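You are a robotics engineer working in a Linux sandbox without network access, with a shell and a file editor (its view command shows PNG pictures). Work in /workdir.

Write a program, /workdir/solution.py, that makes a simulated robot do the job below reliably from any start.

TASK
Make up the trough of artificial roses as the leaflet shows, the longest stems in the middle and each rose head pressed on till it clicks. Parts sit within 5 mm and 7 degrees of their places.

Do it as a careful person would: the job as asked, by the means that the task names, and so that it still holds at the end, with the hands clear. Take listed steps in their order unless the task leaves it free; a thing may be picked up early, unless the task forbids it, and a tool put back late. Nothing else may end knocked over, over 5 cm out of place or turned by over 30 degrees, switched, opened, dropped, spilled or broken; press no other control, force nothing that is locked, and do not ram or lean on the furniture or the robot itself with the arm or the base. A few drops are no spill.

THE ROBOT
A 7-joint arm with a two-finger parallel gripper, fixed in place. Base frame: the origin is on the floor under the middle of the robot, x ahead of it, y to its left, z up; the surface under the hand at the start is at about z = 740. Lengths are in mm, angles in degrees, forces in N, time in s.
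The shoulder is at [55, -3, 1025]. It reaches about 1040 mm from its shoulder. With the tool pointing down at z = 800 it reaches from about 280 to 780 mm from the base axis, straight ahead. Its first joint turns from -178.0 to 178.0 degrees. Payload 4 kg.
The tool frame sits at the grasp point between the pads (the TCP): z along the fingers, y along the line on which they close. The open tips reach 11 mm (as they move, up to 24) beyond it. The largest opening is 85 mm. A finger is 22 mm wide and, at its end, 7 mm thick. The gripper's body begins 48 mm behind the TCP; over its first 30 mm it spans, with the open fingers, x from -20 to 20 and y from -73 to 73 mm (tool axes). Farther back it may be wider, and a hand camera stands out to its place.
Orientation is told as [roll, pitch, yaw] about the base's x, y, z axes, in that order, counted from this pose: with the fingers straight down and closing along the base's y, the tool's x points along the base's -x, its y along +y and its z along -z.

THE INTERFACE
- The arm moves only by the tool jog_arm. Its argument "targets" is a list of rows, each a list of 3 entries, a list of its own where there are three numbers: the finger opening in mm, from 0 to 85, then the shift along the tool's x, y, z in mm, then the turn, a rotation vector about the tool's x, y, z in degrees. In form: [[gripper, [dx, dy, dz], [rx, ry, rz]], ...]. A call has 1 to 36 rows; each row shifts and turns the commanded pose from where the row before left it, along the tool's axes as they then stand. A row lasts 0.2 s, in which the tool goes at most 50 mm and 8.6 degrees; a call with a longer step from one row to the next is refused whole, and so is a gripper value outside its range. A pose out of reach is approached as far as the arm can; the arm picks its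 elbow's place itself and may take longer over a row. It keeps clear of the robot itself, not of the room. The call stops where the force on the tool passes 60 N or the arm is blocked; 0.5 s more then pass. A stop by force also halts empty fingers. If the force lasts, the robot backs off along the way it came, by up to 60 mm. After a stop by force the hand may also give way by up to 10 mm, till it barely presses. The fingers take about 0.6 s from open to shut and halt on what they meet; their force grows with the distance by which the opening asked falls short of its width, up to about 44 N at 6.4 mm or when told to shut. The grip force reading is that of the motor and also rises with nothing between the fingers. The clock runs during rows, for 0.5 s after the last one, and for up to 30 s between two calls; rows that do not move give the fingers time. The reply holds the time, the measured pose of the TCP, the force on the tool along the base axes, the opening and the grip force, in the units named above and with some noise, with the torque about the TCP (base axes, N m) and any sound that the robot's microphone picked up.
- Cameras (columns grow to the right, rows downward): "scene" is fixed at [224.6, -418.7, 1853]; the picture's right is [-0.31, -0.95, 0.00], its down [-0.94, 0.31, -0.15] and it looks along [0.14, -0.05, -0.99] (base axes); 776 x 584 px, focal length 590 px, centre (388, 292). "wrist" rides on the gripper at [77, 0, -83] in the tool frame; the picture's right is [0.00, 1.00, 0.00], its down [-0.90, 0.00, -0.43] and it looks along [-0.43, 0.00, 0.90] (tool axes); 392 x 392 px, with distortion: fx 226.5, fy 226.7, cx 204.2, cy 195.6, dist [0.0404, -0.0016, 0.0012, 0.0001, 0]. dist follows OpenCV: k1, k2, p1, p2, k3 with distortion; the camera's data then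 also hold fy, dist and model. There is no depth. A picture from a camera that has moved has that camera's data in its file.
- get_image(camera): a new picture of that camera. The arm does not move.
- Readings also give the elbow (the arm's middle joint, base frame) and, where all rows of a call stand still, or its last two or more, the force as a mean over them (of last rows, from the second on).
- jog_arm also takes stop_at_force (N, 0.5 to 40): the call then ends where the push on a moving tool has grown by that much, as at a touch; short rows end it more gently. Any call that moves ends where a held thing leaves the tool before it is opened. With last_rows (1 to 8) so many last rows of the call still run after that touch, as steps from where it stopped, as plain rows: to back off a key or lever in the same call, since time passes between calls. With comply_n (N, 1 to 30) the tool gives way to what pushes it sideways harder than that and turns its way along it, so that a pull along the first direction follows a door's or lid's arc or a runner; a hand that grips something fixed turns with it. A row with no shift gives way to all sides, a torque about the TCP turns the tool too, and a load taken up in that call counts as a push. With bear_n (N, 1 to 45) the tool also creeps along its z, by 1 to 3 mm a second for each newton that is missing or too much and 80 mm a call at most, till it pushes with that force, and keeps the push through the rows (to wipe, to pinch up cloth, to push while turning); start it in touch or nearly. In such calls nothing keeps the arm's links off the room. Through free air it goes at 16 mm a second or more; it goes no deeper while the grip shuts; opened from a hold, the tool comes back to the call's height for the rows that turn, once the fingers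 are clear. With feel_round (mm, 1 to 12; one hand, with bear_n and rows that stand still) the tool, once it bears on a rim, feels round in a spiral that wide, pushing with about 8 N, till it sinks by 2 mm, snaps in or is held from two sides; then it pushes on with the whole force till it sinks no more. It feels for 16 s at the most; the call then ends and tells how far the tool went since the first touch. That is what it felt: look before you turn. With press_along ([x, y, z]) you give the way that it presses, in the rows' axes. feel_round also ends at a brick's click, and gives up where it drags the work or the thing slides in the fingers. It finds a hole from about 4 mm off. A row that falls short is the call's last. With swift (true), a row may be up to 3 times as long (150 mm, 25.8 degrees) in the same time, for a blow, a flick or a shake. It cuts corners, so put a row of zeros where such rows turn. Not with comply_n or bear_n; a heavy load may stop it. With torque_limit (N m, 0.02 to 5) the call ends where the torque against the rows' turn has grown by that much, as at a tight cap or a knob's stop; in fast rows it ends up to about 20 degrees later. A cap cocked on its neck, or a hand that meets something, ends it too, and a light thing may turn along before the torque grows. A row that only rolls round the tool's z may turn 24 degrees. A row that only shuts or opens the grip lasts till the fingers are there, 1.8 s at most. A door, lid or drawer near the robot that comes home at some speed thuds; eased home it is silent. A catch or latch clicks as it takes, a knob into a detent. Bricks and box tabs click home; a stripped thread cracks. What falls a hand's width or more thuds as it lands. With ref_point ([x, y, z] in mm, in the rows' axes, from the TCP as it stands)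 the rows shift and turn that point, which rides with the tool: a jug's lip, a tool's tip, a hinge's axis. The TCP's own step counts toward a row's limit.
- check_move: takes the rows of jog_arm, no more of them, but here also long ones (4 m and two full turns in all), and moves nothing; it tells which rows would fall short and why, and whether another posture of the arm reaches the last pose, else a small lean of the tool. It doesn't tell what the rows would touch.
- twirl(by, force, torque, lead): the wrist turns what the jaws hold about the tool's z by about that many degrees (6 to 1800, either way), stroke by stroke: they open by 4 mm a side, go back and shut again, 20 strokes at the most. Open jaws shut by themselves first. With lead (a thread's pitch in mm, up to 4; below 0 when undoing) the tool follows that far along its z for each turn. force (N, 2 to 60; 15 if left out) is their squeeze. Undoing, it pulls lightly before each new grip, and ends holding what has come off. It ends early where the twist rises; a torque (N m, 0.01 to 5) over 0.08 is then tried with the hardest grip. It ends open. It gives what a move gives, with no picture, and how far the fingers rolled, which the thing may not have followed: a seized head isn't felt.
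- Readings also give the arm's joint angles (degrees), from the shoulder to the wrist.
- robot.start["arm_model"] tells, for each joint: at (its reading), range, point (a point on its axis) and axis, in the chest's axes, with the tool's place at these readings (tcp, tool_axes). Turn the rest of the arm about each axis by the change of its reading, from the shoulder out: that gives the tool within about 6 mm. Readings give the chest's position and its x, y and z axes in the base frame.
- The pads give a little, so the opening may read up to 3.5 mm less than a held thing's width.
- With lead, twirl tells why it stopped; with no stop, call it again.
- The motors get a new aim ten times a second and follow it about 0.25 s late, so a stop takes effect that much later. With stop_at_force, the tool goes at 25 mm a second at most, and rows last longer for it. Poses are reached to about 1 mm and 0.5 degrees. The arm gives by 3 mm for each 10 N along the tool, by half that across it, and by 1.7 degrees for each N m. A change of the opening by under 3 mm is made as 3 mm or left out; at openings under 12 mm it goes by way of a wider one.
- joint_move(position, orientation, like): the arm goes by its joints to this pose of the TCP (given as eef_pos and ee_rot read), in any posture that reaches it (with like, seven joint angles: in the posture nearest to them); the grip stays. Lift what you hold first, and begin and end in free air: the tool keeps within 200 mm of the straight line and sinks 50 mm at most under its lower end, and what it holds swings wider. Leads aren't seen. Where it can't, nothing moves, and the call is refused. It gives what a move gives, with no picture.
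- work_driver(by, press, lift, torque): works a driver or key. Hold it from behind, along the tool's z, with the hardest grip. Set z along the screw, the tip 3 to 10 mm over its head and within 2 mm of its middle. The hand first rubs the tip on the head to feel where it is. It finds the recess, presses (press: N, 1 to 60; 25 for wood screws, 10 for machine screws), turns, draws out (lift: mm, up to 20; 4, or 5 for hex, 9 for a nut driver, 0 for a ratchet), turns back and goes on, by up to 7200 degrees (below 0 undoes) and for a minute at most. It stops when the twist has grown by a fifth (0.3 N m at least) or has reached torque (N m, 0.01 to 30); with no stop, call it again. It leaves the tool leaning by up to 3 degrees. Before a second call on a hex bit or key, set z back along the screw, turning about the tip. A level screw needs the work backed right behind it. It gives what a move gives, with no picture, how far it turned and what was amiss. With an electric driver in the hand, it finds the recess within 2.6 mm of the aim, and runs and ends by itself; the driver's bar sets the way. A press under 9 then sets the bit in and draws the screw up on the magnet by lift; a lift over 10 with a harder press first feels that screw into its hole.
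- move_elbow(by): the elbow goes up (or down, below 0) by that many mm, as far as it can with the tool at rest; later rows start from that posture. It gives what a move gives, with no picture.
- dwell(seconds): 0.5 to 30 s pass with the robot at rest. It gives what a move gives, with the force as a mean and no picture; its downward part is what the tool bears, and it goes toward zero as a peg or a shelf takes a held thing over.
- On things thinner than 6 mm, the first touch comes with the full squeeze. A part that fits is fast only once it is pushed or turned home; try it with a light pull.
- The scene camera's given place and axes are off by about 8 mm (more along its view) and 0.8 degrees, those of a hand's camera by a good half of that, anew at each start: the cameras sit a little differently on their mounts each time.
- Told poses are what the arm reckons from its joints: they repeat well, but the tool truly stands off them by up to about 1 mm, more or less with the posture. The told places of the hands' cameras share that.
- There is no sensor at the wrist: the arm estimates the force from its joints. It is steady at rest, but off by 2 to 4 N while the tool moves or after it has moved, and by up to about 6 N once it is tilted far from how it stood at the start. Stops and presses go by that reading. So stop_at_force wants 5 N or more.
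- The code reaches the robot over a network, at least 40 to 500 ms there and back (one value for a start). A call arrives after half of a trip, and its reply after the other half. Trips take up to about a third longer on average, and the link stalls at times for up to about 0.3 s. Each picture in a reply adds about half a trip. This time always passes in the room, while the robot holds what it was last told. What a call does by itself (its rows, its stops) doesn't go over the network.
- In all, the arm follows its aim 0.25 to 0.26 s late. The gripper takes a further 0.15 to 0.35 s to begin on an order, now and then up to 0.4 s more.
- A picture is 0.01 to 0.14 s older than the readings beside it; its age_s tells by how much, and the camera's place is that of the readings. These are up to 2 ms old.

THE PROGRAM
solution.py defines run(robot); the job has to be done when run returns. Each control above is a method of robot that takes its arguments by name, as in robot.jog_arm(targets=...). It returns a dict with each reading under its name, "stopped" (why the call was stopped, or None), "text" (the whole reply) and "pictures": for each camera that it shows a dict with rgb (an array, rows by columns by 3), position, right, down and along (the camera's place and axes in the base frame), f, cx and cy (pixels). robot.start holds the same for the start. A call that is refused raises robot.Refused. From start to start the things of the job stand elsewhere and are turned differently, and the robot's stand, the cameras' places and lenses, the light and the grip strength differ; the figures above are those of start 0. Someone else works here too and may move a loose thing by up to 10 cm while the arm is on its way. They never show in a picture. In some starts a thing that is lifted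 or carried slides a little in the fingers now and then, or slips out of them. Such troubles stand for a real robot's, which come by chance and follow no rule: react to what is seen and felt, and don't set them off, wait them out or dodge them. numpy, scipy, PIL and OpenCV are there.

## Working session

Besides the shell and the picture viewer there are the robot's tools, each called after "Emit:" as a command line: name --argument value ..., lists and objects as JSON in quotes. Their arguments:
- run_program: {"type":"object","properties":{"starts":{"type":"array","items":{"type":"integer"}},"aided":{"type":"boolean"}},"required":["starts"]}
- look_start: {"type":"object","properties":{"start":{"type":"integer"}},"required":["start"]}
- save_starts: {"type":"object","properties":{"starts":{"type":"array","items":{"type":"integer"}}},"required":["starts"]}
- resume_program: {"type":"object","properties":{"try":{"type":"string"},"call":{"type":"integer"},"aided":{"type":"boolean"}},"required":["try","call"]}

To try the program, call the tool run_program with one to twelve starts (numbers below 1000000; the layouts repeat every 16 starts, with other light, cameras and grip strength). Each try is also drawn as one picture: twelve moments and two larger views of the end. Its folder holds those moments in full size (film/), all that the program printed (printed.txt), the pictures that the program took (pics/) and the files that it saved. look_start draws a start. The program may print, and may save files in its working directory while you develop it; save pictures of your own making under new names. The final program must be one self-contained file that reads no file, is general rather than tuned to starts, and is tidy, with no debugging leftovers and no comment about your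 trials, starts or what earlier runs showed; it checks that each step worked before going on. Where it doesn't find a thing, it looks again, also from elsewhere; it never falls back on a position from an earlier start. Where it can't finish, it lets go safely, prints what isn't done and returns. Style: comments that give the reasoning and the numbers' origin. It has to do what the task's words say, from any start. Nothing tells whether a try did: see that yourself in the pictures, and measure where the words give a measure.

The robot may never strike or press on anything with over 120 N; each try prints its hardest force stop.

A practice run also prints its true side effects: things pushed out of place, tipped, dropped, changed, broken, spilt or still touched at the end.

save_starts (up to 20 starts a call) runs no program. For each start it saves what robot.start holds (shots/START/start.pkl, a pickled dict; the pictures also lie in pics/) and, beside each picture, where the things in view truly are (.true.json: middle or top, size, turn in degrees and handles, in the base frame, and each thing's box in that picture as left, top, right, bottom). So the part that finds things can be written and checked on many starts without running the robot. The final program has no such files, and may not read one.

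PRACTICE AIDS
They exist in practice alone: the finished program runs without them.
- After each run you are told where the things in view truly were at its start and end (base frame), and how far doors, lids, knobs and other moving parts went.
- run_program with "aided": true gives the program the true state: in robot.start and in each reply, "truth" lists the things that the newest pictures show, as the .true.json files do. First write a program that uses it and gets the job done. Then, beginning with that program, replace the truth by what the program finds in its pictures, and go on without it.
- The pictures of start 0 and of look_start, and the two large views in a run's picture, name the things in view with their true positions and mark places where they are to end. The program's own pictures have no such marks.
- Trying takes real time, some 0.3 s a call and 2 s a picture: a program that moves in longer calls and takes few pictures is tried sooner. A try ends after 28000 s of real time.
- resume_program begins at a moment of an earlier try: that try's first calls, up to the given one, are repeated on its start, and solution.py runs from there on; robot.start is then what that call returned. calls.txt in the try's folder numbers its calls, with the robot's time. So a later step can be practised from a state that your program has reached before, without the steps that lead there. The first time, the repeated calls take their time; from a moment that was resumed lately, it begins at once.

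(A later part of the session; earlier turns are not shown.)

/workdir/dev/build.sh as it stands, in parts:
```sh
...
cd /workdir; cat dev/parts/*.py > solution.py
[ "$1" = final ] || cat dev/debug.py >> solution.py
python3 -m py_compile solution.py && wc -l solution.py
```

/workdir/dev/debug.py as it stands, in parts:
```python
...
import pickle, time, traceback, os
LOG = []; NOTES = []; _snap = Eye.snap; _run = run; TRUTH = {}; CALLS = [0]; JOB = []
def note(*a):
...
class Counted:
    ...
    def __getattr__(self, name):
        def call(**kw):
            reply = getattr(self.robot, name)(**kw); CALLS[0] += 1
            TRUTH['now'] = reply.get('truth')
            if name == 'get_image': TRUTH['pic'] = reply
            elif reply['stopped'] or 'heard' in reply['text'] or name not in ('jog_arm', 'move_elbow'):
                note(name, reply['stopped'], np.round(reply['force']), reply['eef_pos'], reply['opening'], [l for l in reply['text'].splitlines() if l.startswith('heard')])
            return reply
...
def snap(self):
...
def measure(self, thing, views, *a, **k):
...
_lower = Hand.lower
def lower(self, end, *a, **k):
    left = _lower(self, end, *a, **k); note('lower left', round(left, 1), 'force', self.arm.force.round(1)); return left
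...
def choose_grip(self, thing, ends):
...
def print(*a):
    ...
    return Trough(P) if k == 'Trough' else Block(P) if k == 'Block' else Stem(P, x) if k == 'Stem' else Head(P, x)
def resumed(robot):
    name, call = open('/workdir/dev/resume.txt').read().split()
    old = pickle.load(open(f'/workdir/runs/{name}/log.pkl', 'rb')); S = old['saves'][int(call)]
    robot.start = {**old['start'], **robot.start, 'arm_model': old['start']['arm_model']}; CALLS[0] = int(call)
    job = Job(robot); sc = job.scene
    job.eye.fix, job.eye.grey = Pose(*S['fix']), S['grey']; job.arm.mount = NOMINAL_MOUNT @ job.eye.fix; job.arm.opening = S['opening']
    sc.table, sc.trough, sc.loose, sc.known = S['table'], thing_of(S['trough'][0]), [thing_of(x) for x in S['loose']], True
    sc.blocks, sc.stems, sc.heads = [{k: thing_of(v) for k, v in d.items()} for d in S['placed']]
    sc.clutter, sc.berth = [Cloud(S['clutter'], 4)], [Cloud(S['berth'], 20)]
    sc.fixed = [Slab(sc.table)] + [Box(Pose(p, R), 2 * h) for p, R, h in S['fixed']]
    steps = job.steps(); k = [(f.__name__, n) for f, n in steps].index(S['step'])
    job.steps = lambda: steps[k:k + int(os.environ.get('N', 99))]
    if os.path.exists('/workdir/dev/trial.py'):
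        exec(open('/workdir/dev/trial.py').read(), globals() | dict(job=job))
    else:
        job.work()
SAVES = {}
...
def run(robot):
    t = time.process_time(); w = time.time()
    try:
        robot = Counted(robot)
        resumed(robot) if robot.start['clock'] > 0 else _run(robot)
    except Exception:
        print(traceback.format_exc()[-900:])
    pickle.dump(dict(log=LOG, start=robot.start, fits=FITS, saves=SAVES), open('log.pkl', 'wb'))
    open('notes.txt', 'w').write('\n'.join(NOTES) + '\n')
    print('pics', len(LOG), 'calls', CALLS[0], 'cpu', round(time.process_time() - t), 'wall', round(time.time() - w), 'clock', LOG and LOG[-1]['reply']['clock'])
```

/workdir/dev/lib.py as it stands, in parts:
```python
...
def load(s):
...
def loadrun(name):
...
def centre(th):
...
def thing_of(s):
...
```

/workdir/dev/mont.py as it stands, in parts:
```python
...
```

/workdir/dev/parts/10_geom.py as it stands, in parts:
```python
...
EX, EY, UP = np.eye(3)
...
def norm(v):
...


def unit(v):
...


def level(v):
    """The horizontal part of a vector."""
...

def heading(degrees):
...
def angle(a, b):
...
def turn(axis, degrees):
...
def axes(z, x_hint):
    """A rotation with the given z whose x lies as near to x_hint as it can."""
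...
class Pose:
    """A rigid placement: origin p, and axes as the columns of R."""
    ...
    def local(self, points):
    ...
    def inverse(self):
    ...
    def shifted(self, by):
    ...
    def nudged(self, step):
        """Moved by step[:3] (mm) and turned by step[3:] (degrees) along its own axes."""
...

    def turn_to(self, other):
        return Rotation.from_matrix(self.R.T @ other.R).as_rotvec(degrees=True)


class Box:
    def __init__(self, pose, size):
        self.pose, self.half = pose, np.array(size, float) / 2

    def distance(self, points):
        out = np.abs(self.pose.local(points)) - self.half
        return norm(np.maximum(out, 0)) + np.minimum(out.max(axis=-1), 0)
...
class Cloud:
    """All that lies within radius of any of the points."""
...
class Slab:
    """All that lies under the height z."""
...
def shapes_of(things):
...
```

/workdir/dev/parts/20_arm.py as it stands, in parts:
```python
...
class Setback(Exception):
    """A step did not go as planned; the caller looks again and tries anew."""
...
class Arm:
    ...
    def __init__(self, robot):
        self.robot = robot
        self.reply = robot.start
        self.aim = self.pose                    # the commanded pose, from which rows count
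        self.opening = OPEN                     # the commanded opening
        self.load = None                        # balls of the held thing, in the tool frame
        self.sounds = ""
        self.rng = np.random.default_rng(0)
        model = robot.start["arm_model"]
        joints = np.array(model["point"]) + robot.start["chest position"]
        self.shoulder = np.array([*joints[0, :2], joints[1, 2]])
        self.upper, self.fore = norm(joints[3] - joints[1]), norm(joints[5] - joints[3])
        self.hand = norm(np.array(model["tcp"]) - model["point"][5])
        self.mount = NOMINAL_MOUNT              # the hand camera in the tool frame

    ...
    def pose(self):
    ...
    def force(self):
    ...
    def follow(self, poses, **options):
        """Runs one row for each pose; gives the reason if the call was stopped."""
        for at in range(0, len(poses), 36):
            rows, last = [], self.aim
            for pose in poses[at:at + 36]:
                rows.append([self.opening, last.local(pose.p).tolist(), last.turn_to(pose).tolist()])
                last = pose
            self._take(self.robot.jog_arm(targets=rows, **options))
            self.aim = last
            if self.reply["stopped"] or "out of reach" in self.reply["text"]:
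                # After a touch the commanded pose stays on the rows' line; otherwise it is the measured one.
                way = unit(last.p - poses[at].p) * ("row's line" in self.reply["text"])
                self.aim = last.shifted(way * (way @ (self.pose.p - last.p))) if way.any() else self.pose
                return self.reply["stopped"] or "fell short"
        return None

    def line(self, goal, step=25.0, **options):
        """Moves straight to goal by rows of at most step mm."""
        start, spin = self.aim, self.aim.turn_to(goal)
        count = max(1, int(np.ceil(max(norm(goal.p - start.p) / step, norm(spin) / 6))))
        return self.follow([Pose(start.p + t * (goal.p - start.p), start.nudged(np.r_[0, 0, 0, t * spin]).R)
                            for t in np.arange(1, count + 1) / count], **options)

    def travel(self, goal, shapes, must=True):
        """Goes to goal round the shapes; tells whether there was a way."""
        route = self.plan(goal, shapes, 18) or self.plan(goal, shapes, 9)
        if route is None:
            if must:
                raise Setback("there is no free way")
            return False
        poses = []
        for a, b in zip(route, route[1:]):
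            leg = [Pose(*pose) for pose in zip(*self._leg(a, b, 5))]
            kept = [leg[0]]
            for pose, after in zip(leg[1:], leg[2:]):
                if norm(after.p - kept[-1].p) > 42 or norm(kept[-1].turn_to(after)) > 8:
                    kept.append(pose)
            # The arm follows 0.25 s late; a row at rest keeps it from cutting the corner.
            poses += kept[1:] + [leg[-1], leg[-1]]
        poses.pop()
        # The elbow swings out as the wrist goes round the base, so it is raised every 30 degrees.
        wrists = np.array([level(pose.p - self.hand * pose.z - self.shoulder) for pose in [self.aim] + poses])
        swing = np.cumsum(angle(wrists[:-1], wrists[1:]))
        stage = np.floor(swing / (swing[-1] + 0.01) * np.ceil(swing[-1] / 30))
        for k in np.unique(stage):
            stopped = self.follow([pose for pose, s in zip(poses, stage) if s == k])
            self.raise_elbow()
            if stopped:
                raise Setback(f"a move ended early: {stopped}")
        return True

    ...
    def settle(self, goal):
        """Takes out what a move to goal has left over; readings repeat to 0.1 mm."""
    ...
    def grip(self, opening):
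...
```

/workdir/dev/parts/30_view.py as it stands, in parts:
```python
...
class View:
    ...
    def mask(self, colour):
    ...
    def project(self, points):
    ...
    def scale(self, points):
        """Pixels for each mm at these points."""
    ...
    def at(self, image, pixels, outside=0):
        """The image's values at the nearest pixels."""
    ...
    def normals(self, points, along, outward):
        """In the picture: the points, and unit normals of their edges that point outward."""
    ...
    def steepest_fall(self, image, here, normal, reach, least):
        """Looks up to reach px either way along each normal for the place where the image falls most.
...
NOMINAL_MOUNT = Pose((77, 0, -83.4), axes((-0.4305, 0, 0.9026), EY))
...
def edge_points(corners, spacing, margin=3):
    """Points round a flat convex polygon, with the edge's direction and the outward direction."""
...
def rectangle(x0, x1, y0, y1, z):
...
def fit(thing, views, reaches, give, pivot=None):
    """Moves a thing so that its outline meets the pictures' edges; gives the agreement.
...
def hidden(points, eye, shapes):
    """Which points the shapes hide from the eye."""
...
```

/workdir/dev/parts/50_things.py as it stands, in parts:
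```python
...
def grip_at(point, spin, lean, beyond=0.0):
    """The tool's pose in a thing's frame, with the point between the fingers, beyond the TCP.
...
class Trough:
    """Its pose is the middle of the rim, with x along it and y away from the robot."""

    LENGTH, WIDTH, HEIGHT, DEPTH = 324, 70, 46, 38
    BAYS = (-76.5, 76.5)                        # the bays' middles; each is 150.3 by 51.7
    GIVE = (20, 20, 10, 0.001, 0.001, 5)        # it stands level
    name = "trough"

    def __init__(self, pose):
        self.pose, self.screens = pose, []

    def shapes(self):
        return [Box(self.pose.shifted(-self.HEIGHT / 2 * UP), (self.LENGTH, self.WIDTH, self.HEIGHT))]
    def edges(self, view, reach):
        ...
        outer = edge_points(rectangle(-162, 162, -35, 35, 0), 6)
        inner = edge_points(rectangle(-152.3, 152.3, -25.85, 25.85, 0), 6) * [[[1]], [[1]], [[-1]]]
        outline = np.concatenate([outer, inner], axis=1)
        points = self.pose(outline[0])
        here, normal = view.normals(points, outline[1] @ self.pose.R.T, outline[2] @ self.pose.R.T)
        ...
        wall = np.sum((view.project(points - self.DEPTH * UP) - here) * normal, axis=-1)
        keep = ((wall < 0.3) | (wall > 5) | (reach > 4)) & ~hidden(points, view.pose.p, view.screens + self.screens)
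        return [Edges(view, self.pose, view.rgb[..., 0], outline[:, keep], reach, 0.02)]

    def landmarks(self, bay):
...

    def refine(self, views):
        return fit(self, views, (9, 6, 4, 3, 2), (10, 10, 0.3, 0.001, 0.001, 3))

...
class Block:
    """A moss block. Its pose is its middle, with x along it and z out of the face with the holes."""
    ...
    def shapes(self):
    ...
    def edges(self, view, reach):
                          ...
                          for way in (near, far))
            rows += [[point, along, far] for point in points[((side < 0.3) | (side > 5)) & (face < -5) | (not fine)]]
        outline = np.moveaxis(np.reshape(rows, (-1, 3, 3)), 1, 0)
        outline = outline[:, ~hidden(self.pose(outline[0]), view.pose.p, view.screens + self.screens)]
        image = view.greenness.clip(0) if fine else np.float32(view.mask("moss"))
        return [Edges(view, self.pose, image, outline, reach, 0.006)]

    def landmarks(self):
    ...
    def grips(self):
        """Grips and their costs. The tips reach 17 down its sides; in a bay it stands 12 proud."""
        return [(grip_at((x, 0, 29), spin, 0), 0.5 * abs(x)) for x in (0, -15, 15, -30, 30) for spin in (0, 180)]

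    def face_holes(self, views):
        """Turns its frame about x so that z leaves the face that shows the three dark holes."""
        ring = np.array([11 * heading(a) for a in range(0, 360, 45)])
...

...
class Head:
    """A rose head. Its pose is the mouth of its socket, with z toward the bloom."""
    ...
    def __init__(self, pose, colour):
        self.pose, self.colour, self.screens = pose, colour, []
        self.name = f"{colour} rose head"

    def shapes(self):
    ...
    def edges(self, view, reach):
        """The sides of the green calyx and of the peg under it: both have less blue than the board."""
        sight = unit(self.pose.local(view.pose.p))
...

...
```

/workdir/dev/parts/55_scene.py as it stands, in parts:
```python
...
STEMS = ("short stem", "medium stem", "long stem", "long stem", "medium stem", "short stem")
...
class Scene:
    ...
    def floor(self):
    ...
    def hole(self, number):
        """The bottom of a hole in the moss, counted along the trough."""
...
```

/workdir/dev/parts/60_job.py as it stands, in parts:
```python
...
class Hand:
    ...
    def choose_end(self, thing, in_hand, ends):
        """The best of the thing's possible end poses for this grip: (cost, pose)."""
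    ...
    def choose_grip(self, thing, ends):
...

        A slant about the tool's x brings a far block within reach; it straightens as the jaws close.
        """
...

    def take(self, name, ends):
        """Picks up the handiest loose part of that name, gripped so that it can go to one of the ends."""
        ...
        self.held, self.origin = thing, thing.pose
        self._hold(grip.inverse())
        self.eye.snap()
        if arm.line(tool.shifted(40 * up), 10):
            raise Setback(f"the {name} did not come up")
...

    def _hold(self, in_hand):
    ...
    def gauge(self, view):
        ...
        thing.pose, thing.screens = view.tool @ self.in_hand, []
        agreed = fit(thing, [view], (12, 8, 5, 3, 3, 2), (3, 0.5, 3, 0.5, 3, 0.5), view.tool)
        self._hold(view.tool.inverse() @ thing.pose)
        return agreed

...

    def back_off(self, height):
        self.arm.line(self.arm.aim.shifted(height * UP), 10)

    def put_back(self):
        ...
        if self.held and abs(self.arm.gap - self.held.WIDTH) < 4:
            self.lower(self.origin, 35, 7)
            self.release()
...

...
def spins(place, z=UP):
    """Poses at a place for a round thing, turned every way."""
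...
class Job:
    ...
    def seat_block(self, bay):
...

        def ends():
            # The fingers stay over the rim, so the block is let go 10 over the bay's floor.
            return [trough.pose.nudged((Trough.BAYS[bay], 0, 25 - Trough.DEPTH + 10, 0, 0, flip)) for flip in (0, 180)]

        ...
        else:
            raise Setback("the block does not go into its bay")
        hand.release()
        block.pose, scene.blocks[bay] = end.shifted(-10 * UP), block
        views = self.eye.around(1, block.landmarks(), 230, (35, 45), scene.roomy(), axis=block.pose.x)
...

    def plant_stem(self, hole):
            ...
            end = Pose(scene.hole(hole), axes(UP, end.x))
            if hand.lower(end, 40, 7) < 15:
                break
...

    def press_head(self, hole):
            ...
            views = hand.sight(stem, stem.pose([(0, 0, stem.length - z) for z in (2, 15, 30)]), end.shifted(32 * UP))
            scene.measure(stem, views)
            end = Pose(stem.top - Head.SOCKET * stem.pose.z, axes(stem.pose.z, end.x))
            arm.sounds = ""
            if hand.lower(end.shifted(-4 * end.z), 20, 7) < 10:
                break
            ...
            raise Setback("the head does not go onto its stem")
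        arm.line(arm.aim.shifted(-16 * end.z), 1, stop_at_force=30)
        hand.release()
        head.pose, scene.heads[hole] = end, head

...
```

View /tmp/a.png

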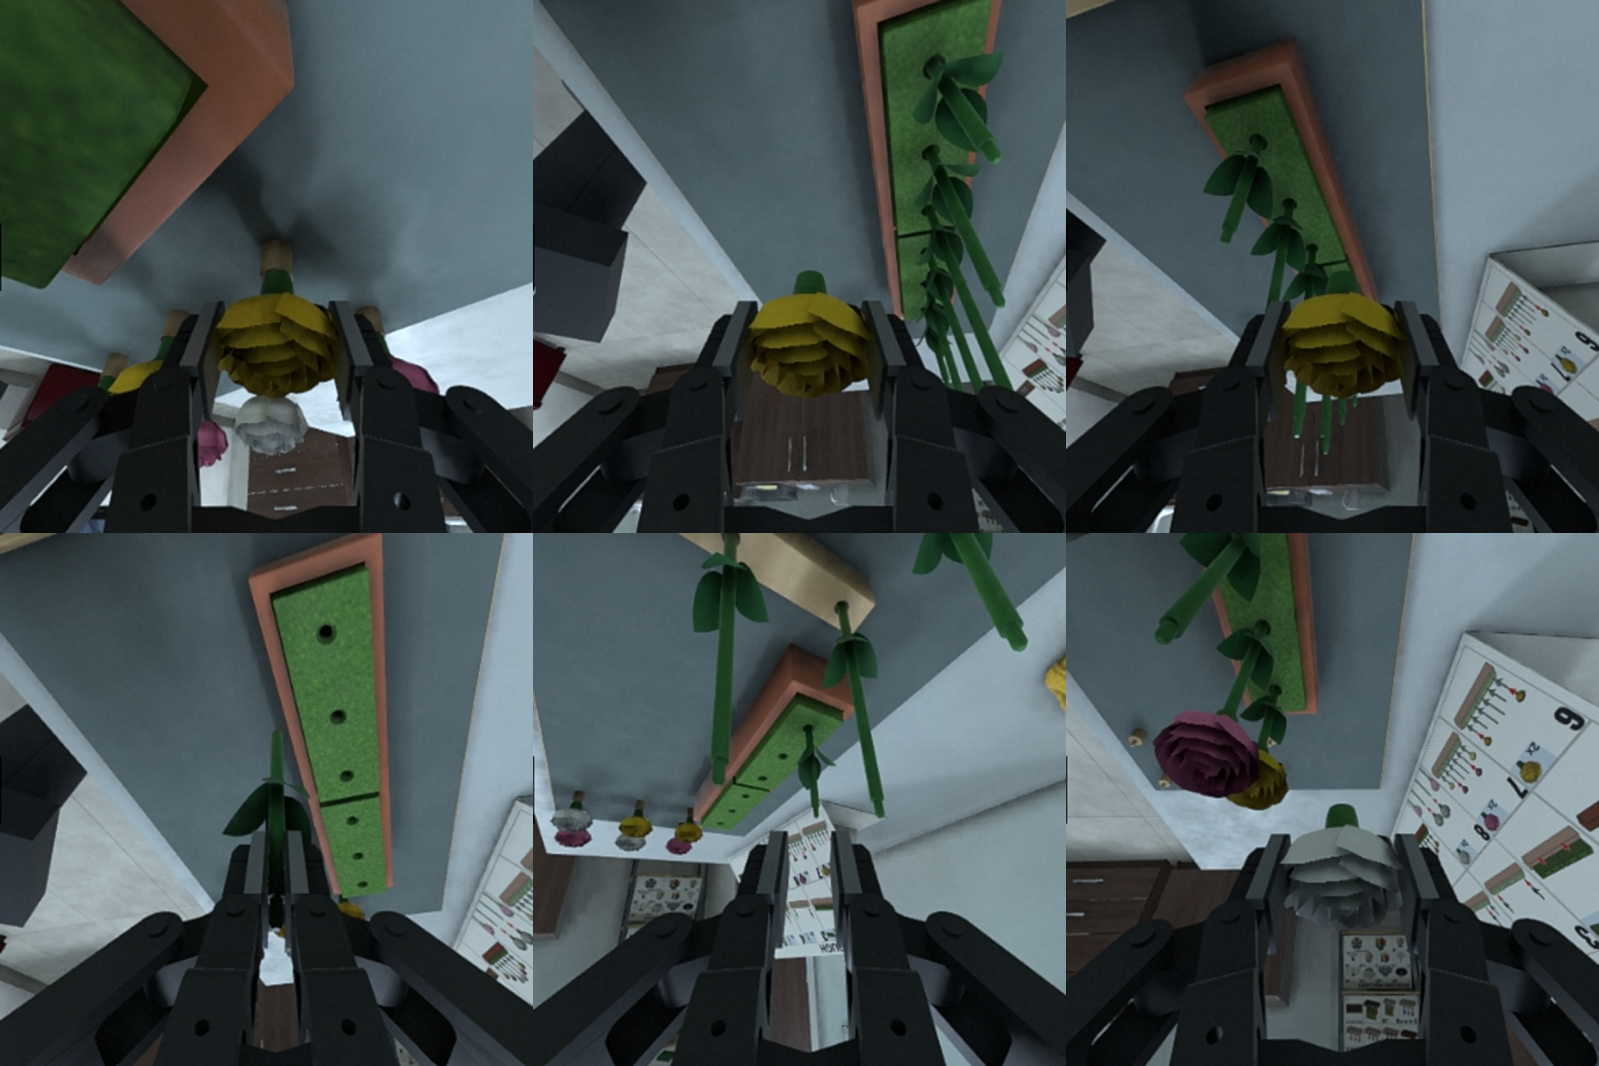

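```bash
cd /workdir; python3 - <<'E'
import sys,time; sys.path.insert(0,'/workdir/dev')
from lib import *
import collections
acc=collections.defaultdict(list)
for run,ids in (('015_start3',(18,19,20,38,39,40)),('015_start0',(17,18,19)),('015_start1',(17,18,19)),('015_start8',(20,21,22)),('015_start13',(17,18,19,20)),('015_start4',(17,18,19,20))):
  d,V=loadrun(run)
  S=[f for f in d['fits'] if 'survey' in f][0]; T=[thing_of(x) for x in S['survey']]; tr=T[0]
  for i in ids:
    v=V[i]; tr.screens=shapes_of(T[1:]); t=copy.copy(tr); q=fit(t,[v],(5,3,2),(3,3,3,.5,.5,1))
    def off(pts,along,out):
        pts=np.array(pts,float); P=t.pose(pts); n=len(pts)
        here,nr=v.normals(P,np.tile(t.pose.R@along,(n,1)),np.tile(t.pose.R@out,(n,1)))
        sc=np.sum((v.project(P+t.pose.R@out)-here)*nr,-1)
        o=v.steepest_fall(v.rgb[...,0],here,nr,3,0.02)/sc
        o[hidden(P,v.pose.p,tr.screens)]=np.nan
        return np.nanmedian(o) if np.isfinite(o).sum()>4 else np.nan
    ys=np.linspace(-20,20,9); xs=np.r_[np.linspace(10,140,9),-np.linspace(10,140,9)]
    dv=[off([(s*2,y,0) for y in ys],EY,s*EX) for s in (-1,1)]
    ie=[off([(s*152.3,y,0) for y in ys],EY,-s*EX) for s in (-1,1)]
    oe=[off([(s*162,y,0) for y in ys],EY,s*EX) for s in (-1,1)]
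    iw=[off([(x,s*25.85,0) for x in xs],EX,-s*EY) for s in (-1,1)]
    ow=[off([(x,s*35,0) for x in xs],EX,s*EY) for s in (-1,1)]
    acc['div'].append(sum(dv)/2); acc['endwall']+=[a+b for a,b in zip(ie,oe)]; acc['sidewall']+=[a+b for a,b in zip(iw,ow)]; acc['ow'].append(sum(ow)/2); acc['oe'].append(sum(oe)/2)
    acc['bay']+=[-(a+b) for a,b in zip(ie,dv)]
for k,x in acc.items(): print(k,np.round(np.nanmedian(x),2),np.round(np.nanstd(x),2),np.isfinite(x).sum())
# holes of a held block
d,V=loadrun('015_start3'); F=d['fits'][8]; v=V[F['views'][0]]; b=thing_of(F['held'][0]); b.pose=v.tool@Pose(*F['in_hand']); fit(b,[v],(5,3,3,2),(3,.5,3,.5,3,.5),v.tool)
for x in b.HOLES:
    a=np.arange(0,360,30); o=np.array([heading(k) for k in a]); P=b.pose(6*o+(x,0,25))
    here,nr=v.normals(P,np.cross(UP,o)@b.pose.R.T,-o@b.pose.R.T); sc=np.sum((v.project(P-o@b.pose.R.T)-here)*nr,-1)
    print(x,(v.steepest_fall(v.rgb[...,1],here,nr,3,0.006)/sc).round(1))
E
```

```text
div 0.22 0.41 11
endwall 0.08 0.58 13
sidewall -0.06 0.7 27
ow -0.06 0.29 9
oe 0.15 0.07 2
bay -1.05 0.84 10
-51.0 [ nan  2.1  1.4  0.6 -0.6 -1.4 -1.7 -1.3 -0.4  1.4  1.8  nan]
0.0 [ 1.6  1.4  1.   0.4  0.8  0.4 -1.  -0.9 -0.3  0.6  1.1  1.5]
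51.0 [-0.1  0.   0.2  0.2  0.3  0.3  0.2  0.3  0.2  0.1 -0.  -0. ]
```

```bash
cd /workdir; python3 - <<'E'
import sys,time; sys.path.insert(0,'/workdir/dev')
from lib import *
from scipy.optimize import least_squares
def outline(L,W,S,r):
    rim=edge_points(rectangle(-L,L,-W,W,25),5)
    o=np.array([heading(k) for k in range(0,360,20)])
    hs=[np.array([r*o+(x,0,25),np.cross(UP,o),-o]) for x in (-S,0,S)]
    return np.concatenate([rim]+hs,axis=1),rim.shape[1]
for run in ('015_start3','015_start0','015_start1','015_start8','015_start13'):
  d,V=loadrun(run)
  for F in d['fits']:
    if 'after' in F and F['after'][0][0]=='Block' and len(F['views'])==5: v=V[F['views'][-1]]; b=thing_of(F['after'][0]); kind='hover'
    elif 'held' in F and F['held'][0][0]=='Block' and 0:
        v=V[F['views'][0]]; b=thing_of(F['held'][0]); b.pose=v.tool@Pose(*F['in_hand']); kind='held'
    else: continue
    x=np.r_[np.zeros(6),25,51,6]; P0=b.pose
    for reach in (4,3,2,2):
        P=P0.nudged(x[:6]); ol,n=outline(74.5,*x[6:]); here,nr=v.normals(P(ol[0]),ol[1]@P.R.T,ol[2]@P.R.T)
        o=v.steepest_fall(v.greenness,here,nr,reach,0.004); ok=np.isfinite(o); px=here+o[:,None]*nr
        def res(x):
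            pts=outline(74.5,*x[6:])[0][0]
            if len(pts)!=len(ok): pts=ol[0]
            return np.sum((v.project(P0.nudged(x[:6])(pts))-px)*nr,-1)[ok]
        def outl(W,S,r):
            pts=ol[0].copy(); pts[:n,1]*=W/x[6]; k=18
            for j,s in enumerate((-1,0,1)): pts[n+j*k:n+(j+1)*k]=-r*ol[2][n+j*k:n+(j+1)*k]+(s*S,0,25)
            return pts
        r=least_squares(lambda y:np.sum((v.project(P0.nudged(y[:6])(outl(*y[6:])))-px)*nr,-1)[ok],x,loss='cauchy',f_scale=0.4); x=r.x
    print(run,kind,v.pose.local(P0.p).round(),x.round(2),np.median(np.abs(r.fun)).round(2),'ztop',P0.nudged(x[:6])((0,0,25))[2].round(1))
E
```

```text
015_start3 hover [ -1.  -4. 181.] [ 2.500e-01 -4.700e-01  1.270e+00 -1.500e+00 -5.500e-01 -5.000e-02
  2.473e+01  5.097e+01  4.890e+00] 0.25 ztop 800.1
015_start3 hover [  4.  -4. 180.] [ 0.57 -1.01  1.68 -1.55 -1.19 -0.45 24.99 51.76  4.71] 0.16 ztop 799.4
015_start0 hover [ -1.  -3. 181.] [ 1.200e-01 -1.900e-01  8.000e-01 -5.100e-01 -4.200e-01 -1.000e-02
  2.482e+01  5.167e+01  4.530e+00] 0.14 ztop 799.6
015_start0 hover [  4.  -2. 181.] [ 0.14 -0.58  0.57 -1.43 -0.33 -0.08 25.03 51.15  4.28] 0.15 ztop 799.4
015_start1 hover [ -1.  -4. 176.] [-1.000e-01  1.000e-02 -1.800e-01  6.000e-02  2.100e-01  1.000e-02
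  2.504e+01  5.133e+01  3.970e+00] 0.17 ztop 798.8
015_start1 hover [ -1.  -3. 177.] [ 0.11  0.1   0.78  0.32 -0.5  -0.06 24.82 51.23  4.41] 0.17 ztop 799.8
015_start8 hover [ -0.   3. 183.] [ 1.570e+00  1.090e+00  2.780e+00  3.010e+00 -6.500e-01  4.000e-02
  2.456e+01  5.080e+01  4.450e+00] 0.23 ztop 801.4
015_start13 hover [ -4.  -5. 183.] [-4.000e-02 -6.000e-02  0.000e+00 -1.000e-01  5.000e-02  1.000e-02
  2.498e+01  5.222e+01  4.390e+00] 0.12 ztop 799.1
015_start13 hover [-10.  21. 197.] [ 1.150e+00  2.300e-01  1.250e+00  7.000e-02  1.000e-02 -1.000e-02
  2.474e+01  5.126e+01  4.180e+00] 0.11 ztop 791.6
```

```bash
cd /workdir; python3 - <<'E'
def sub(p,*pairs):
    s=open(p).read()
    for a,b in pairs:
        assert s.count(a)==1,(p,a,s.count(a))
        s=s.replace(a,b)
    open(p,'w').write(s)
def between(p,a,b):
    s=open(p).read(); i=s.index(a); return s[i:s.index(b,i)]
open('dev/ed.py','w').write('''def sub(p,*pairs):
    p='/workdir/dev/'+p; s=open(p).read()
    for a,b in pairs:
        if isinstance(a,tuple):
            i=s.index(a[0]); j=s.index(a[1],i) if a[1] else len(s); s=s[:i]+b+s[j:]
        else:
            assert s.count(a)==1,(p,a,s.count(a)); s=s.replace(a,b)
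    open(p,'w').write(s)
''')
E
python3 - <<'E'
import sys; sys.path.insert(0,'/workdir/dev')
from ed import sub
sub('parts/10_geom.py',('''    def turn_to(self, other):
        return Rotation.from_matrix(self.R.T @ other.R).as_rotvec(degrees=True)
''','''    def turn_to(self, other):
        return Rotation.from_matrix(self.R.T @ other.R).as_rotvec(degrees=True)

    def steps_to(self, other, length, degrees):
        """Even steps to another pose, of at most that length and turn."""
        spin = self.turn_to(other)
        count = max(1, int(np.ceil(max(norm(other.p - self.p) / length, norm(spin) / degrees))))
        return [Pose(self.p + t * (other.p - self.p), self.nudged(np.r_[0, 0, 0, t * spin]).R)
                for t in np.arange(1, count + 1) / count]
'''))
sub('parts/20_arm.py',(('''                # After a touch the commanded''','''                return self.reply["stopped"] or'''),'''                self.aim = self.pose
'''),(('''        start, spin = self.aim, self.aim.turn_to(goal)''','''    def travel('''),'''        return self.follow(self.aim.steps_to(goal, step, 6), **options)

'''))
sub('parts/50_things.py',
("BAYS = (-76.5, 76.5)                        # the bays' middles; each is 150.3 by 51.7","BAYS = (-77.15, 77.15)                      # the bays' middles; each is 150.3 by 51.7"),
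('''        inner = edge_points(rectangle(-152.3, 152.3, -25.85, 25.85, 0), 6) * [[[1]], [[1]], [[-1]]]
        outline = np.concatenate([outer, inner], axis=1)
''','''        bays = [edge_points(rectangle(x - 75.15, x + 75.15, -25.85, 25.85, 0), 6) * [[[1]], [[1]], [[-1]]] for x in self.BAYS]
        outline = np.concatenate([outer] + bays, axis=1)
'''),
('''        keep = ((wall < 0.3) | (wall > 5) | (reach > 4)) & ~hidden(''','''        keep = (wall < 0.3) | (wall > 5) | (reach > 4)
        # So would the two edges of the divider, 4 thick, into each other from far off.
        keep &= (np.abs(outline[0, :, 0]) > 3) | (view.scale(points) > 1)
        keep &= ~hidden('''),
('''            rows += [[point, along, far] for point in points[((side < 0.3) | (side > 5)) & (face < -5) | (not fine)]]
''','''            crisp = ((side < 0.3) | (side > 5) | (view.scale(self.pose(points)) > 2)) & (face < -5)
            rows += [[point, along, far] for point in points[crisp | (not fine)]]
'''),
(('''        """Grips and their costs. The tips reach 17''','''    def face_holes'''),'''        """Grips and their costs. The tips reach 17 down its sides; in a bay it stands 12 proud."""
        return [(grip_at((x, 0, 29), spin, lean), 0.5 * abs(x) + 1.5 * abs(lean))
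                for x in (0, -15, 15, -30, 30, -50, 50) for spin in (0, 180) for lean in (0, -10, 10, -20, 20, -30)]

'''),
(('''        """The sides of the green calyx and''','''        outline = np.moveaxis(np.reshape(rows, (-1, 3, 3)), 1, 0)
        points = self.pose(outline[0])
        here, normal = view.normals(points, outline[1] @ self.pose.R.T, outline[2] @ self.pose.R.T)
        bare = ~view.at(view.mask("any")'''),'''        """The outline of the green calyx and of the peg under it: both have less blue than the board."""
        sight = unit(self.pose.local(view.pose.p))
        side = unit(np.cross(sight, UP))
        # The bloom hides what lies above the line that grazes it, 21 out and 24 up.
        highest = min(10, 22 - 21 * sight[2] / max(norm(level(sight)), 0.01))
        rows = [[z * UP + s * (7 if z < 0 else 6 + 0.06 * z) * side, UP, s * side]
                for z in np.arange(-14 if self.on_peg else 1, highest, 2) for s in (-1, 1) if z != 0]
        if not self.on_peg:
            rim = [turn(UP, a) @ unit(level(sight)) * np.sign(sight[2]) for a in range(-45, 46, 15)]
            rows += [[6 * out, np.cross(UP, out), out - UP] for out in rim]
'''),
('''        self.name = f"{colour} rose head"
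''','''        self.name, self.on_peg = f"{colour} rose head", True
'''))
sub('parts/60_job.py',
('''        self._hold(grip.inverse())
        self.eye.snap()
''','''        thing.on_peg = False
        # A block that is gripped aslant may stay so, and then reads wider.
        self._hold((slanted if arm.gap > Block.WIDTH + 1 else grip).inverse())
        self.eye.snap()
'''),
("A slant about the tool's x brings a far block within reach; it straightens as the jaws close.","A slant about the tool's x brings a far block within reach."),
('''        agreed = fit(thing, [view], (12, 8, 5, 3, 3, 2), (3, 0.5, 3, 0.5, 3, 0.5), view.tool)
''','''        aslant = self.arm.gap > Block.WIDTH + 1
        agreed = fit(thing, [view], (12, 8, 5, 3, 3, 2), (3, 0.5, 3, 2 if aslant else 0.5, 3, 0.5), view.tool)
'''),
(('''    def lower(self''','''    def back_off'''),'''    def lower(self, path):
        """Takes the held thing through the poses of a path until it bears; gives the height that is left."""
        arm, tools = self.arm, [pose @ self.in_hand.inverse() for pose in path]
        arm.travel(tools[0].shifted(12 * UP), self.scene.shapes())
        arm.line(tools[0])
        arm.settle(tools[0])
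        rows = [row for a, b in zip(tools, tools[1:]) for row in a.steps_to(b, 3, 1.2) + [b]]
        arm.follow(rows, stop_at_force=7)
        return (arm.pose.p - tools[-1].p)[2]

'''),
('''            self.lower(self.origin, 35, 7)''','''            self.lower([self.origin.shifted(35 * UP), self.origin])'''),
(('''        def ends():
            # The fingers stay''','''        else:
            raise Setback("the block does not'''),'''        def seats():
            return [trough.pose.nudged((Trough.BAYS[bay], 0, 25 - Trough.DEPTH, 0, 0, flip)) for flip in (0, 180)]

        def ends():
            # The fingers have to stay over the rim, so the block is let go a little over the bay's floor.
            return [seat.shifted(height * UP) for height in (10, 14, 18) for seat in seats()]

        block = hand.take(Block.name, ends())
        for _ in range(3):
            end = hand.choose_end(block, hand.in_hand, ends())[1]
            views = hand.sight(trough, trough.landmarks(bay), end.shifted(65 * UP))
            before = trough.pose
            scene.measure(trough, views)
            end = trough.pose @ before.inverse() @ end
            if hand.lower(trough.way_in(bay, end)) < 3:
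                break
            hand.back_off(30)
'''),
('''        block.pose, scene.blocks[bay] = end.shifted(-10 * UP), block''','''        block.pose, scene.blocks[bay] = max(seats(), key=lambda seat: seat.x @ end.x), block'''),
("hand.lower(end, 40, 7) < 15","hand.lower([end.shifted(40 * UP), end]) < 15"),
('''            scene.measure(stem, views)
''','''            scene.measure(scene.trough, views)
            scene.measure(stem, views)
'''),
("if hand.lower(end.shifted(-4 * end.z), 20, 7) < 10:","if 3 < hand.lower([end.shifted(16 * end.z), end.shifted(-4 * end.z)]) < 9:"),
('''        arm.line(arm.aim.shifted(-16 * end.z), 1, stop_at_force=30)
''','''        # A stem has 2 degrees of play in its hole. Set plumb, it stays so, and the head is in its place.
        stem.pose = Pose(scene.hole(hole), axes(UP, stem.pose.x))
        end = Pose(stem.top - Head.SOCKET * UP, axes(UP, end.x))
        tool = end @ hand.in_hand.inverse()
        arm.line(Pose(level(tool.p) + (arm.pose.p[2] + 1) * UP, tool.R), 2)
        arm.line(arm.aim.shifted(-15 * UP), 1, stop_at_force=32)
        arm.aim = arm.aim.shifted(-(arm.force[2] * 0.3) * UP) if not arm.reply["stopped"] else arm.aim
        arm.settle(Pose(level(tool.p) + (arm.pose.p[2] + 0.5) * UP, tool.R))
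'''))
sub('parts/60_job.py',('''        arm.aim = arm.aim.shifted(-(arm.force[2] * 0.3) * UP) if not arm.reply["stopped"] else arm.aim
        arm.settle(Pose(level(tool.p) + (arm.pose.p[2] + 0.5) * UP, tool.R))
''','''        # The arm gives 0.3 mm for each newton; that much is taken back to unload it.
        tool = Pose(level(tool.p) + (arm.pose.p[2] + 1) * UP, tool.R)
        arm.line(arm.aim.shifted((1 + 0.3 * arm.force[2] if arm.reply["stopped"] else tool.p[2] - arm.aim.p[2]) * UP), 4)
        arm.settle(tool)
'''))
sub('parts/50_things.py',('''    def refine(self, views):
        return fit(self, views, (9, 6, 4, 3, 2)''','''    def way_in(self, bay, end):
        """Poses that take a block into a bay, which leaves it under 1 mm of play, and down to the pose end.

        Tilted, it dips its lower corner in 3 mm clear of the walls, and draws that into the bay's
        corner by the divider. The trough is loose and gives way, which takes up 2 mm of error.
        """
        out = np.sign(self.BAYS[bay])
        rest = self.pose.inverse() @ end
        corner = rest.p - Block.SIZE / 2 * (out, 1, 1)
        stages = [(3, 3, 6, 1), (3, 3, -3, 1), (-1.2, -1.5, -3, 1), (-1.2, -1.5, -3.5, 0), (-0.8, -1, corner[2], 0)]
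        return [self.pose @ Pose((corner[0] + out * x, corner[1] + y, z)).nudged((0, 0, 0, 6 * tilt, -2.5 * out * tilt, 0))
                @ rest.shifted(-corner) for x, y, z, tilt in stages]

    def refine(self, views):
        return fit(self, views, (9, 6, 4, 3, 2)'''))
sub('debug.py',('''            TRUTH['now'] = reply.get('truth')
''','''            TRACK.append((CALLS[0], name, reply.get('truth'), {k: reply.get(k) for k in ('clock', 'eef_pos', 'ee_rot', 'opening', 'force', 'grip_force', 'wrist_torque', 'joint angles')}))
'''),("JOB = []","TRACK = []"),("saves=SAVES)","saves=SAVES, track=TRACK)"),
("        print(traceback.format_exc()[-900:])","        print('CRASH', traceback.format_exc()[-420:])"),
(('def resumed(robot):','    job = Job(robot); sc'),'''def resumed(robot):
    name, call = open('/workdir/dev/resume.txt').read().split()
    old = pickle.load(open(f'/workdir/runs/{name}/log.pkl', 'rb')); S = old['saves'][int(call)]
    robot.start = {**old['start'], **robot.start, 'arm_model': old['start']['arm_model']}; CALLS[0] = int(call)
'''))
E
cat >> dev/lib.py <<'E'
def loadjob(name,call=None):
    d,V=loadrun(name); S=d['saves'][call if call is not None else max(d['saves'])]
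    class R: start=d['start']
    job=Job(R); sc=job.scene
    job.eye.fix,job.eye.grey=Pose(*S['fix']),S['grey']; job.arm.mount=NOMINAL_MOUNT@job.eye.fix
    sc.table,sc.trough,sc.loose,sc.known=S['table'],thing_of(S['trough'][0]),[thing_of(x) for x in S['loose']],True
    sc.blocks,sc.stems,sc.heads=[{k:thing_of(v) for k,v in q.items()} for q in S['placed']]
    sc.clutter,sc.berth=[Cloud(S['clutter'],4)],[Cloud(S['berth'],20)]
    sc.fixed=[Slab(sc.table)]+[Box(Pose(p,R),2*h) for p,R,h in S['fixed']]
    return d,V,job
E
python3 - <<'E'
import sys,time; sys.path.insert(0,'/workdir/dev')
from lib import *
for s in (0,3,4,8,13):
    d,V,job=loadjob(f'015_start{s}'); sc=job.scene; tr=sc.trough
    for th in sc.loose:
        t=time.time()
        if isinstance(th,Block):
            bay=len(sc.blocks); ends=[tr.pose.nudged((Trough.BAYS[bay],0,-13+h,0,0,f)) for h in (10,14,18) for f in (0,180)]
        elif isinstance(th,Stem): ends=spins(sc.hole(STEMS.index(th.name)))
        else: continue
        r=job.hand.choose_grip(th,ends)
        if r[0]>5: print(s,th.name,tr.pose.local(centre(th)).round(),'tilt',angle(th.pose.z,UP).round(),'r',norm(level(centre(th)-job.arm.shoulder)).round(),np.round(r[0]),r[1] and (r[1].p.round(),round(angle(r[1].z,-UP))),r[2:],round(time.time()-t,1))
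E
```

```text
0 moss block [ 96.  92. -24.] tilt 2.0 r 761.0 60.0 (array([ 0.,  0., 29.]), 0) (10, 72) 0.3
3 short stem [-165. -156.  -32.] tilt 81.0 r 503.0 inf None (0, 85.0) 0.0
3 short stem [-382. -187.  -42.] tilt 82.0 r 568.0 inf None (0, 85.0) 0.0
4 moss block [-47. 172. -25.] tilt 4.0 r 768.0 51.0 (array([15.,  0., 29.]), 20) (0, 72) 0.1
4 long stem [-291.   85.  -34.] tilt 101.0 r 742.0 inf None (0, 85.0) 0.0
4 medium stem [-294.   19.  -30.] tilt 90.0 r 682.0 79.0 (array([ 15.,   6., 147.]), 58) (0, 34) 0.1
4 short stem [-195. -188.  -33.] tilt 77.0 r 453.0 104.0 (array([-15.,   0., 112.]), 70) (0, 22) 0.0
8 moss block [ 14.  69. -21.] tilt 3.0 r 665.0 inf None (0, 85.0) 0.1
8 long stem [-267.  110.  -34.] tilt 102.0 r 738.0 inf None (0, 85.0) 0.0
8 medium stem [-322.   20.  -30.] tilt 74.0 r 673.0 11.0 (array([  2.,  -8., 134.]), 45) (0, 34) 0.1
13 moss block [ 16. 218. -32.] tilt 4.0 r 764.0 87.0 (array([50.,  0., 29.]), 0) (-10, 72) 0.1
13 long stem [-297.   83.  -33.] tilt 102.0 r 698.0 inf None (0, 85.0) 0.0
13 medium stem [-326.   15.  -32.] tilt 81.0 r 652.0 76.0 (array([-11.,   7., 145.]), 58) (0, 22) 0.1
```

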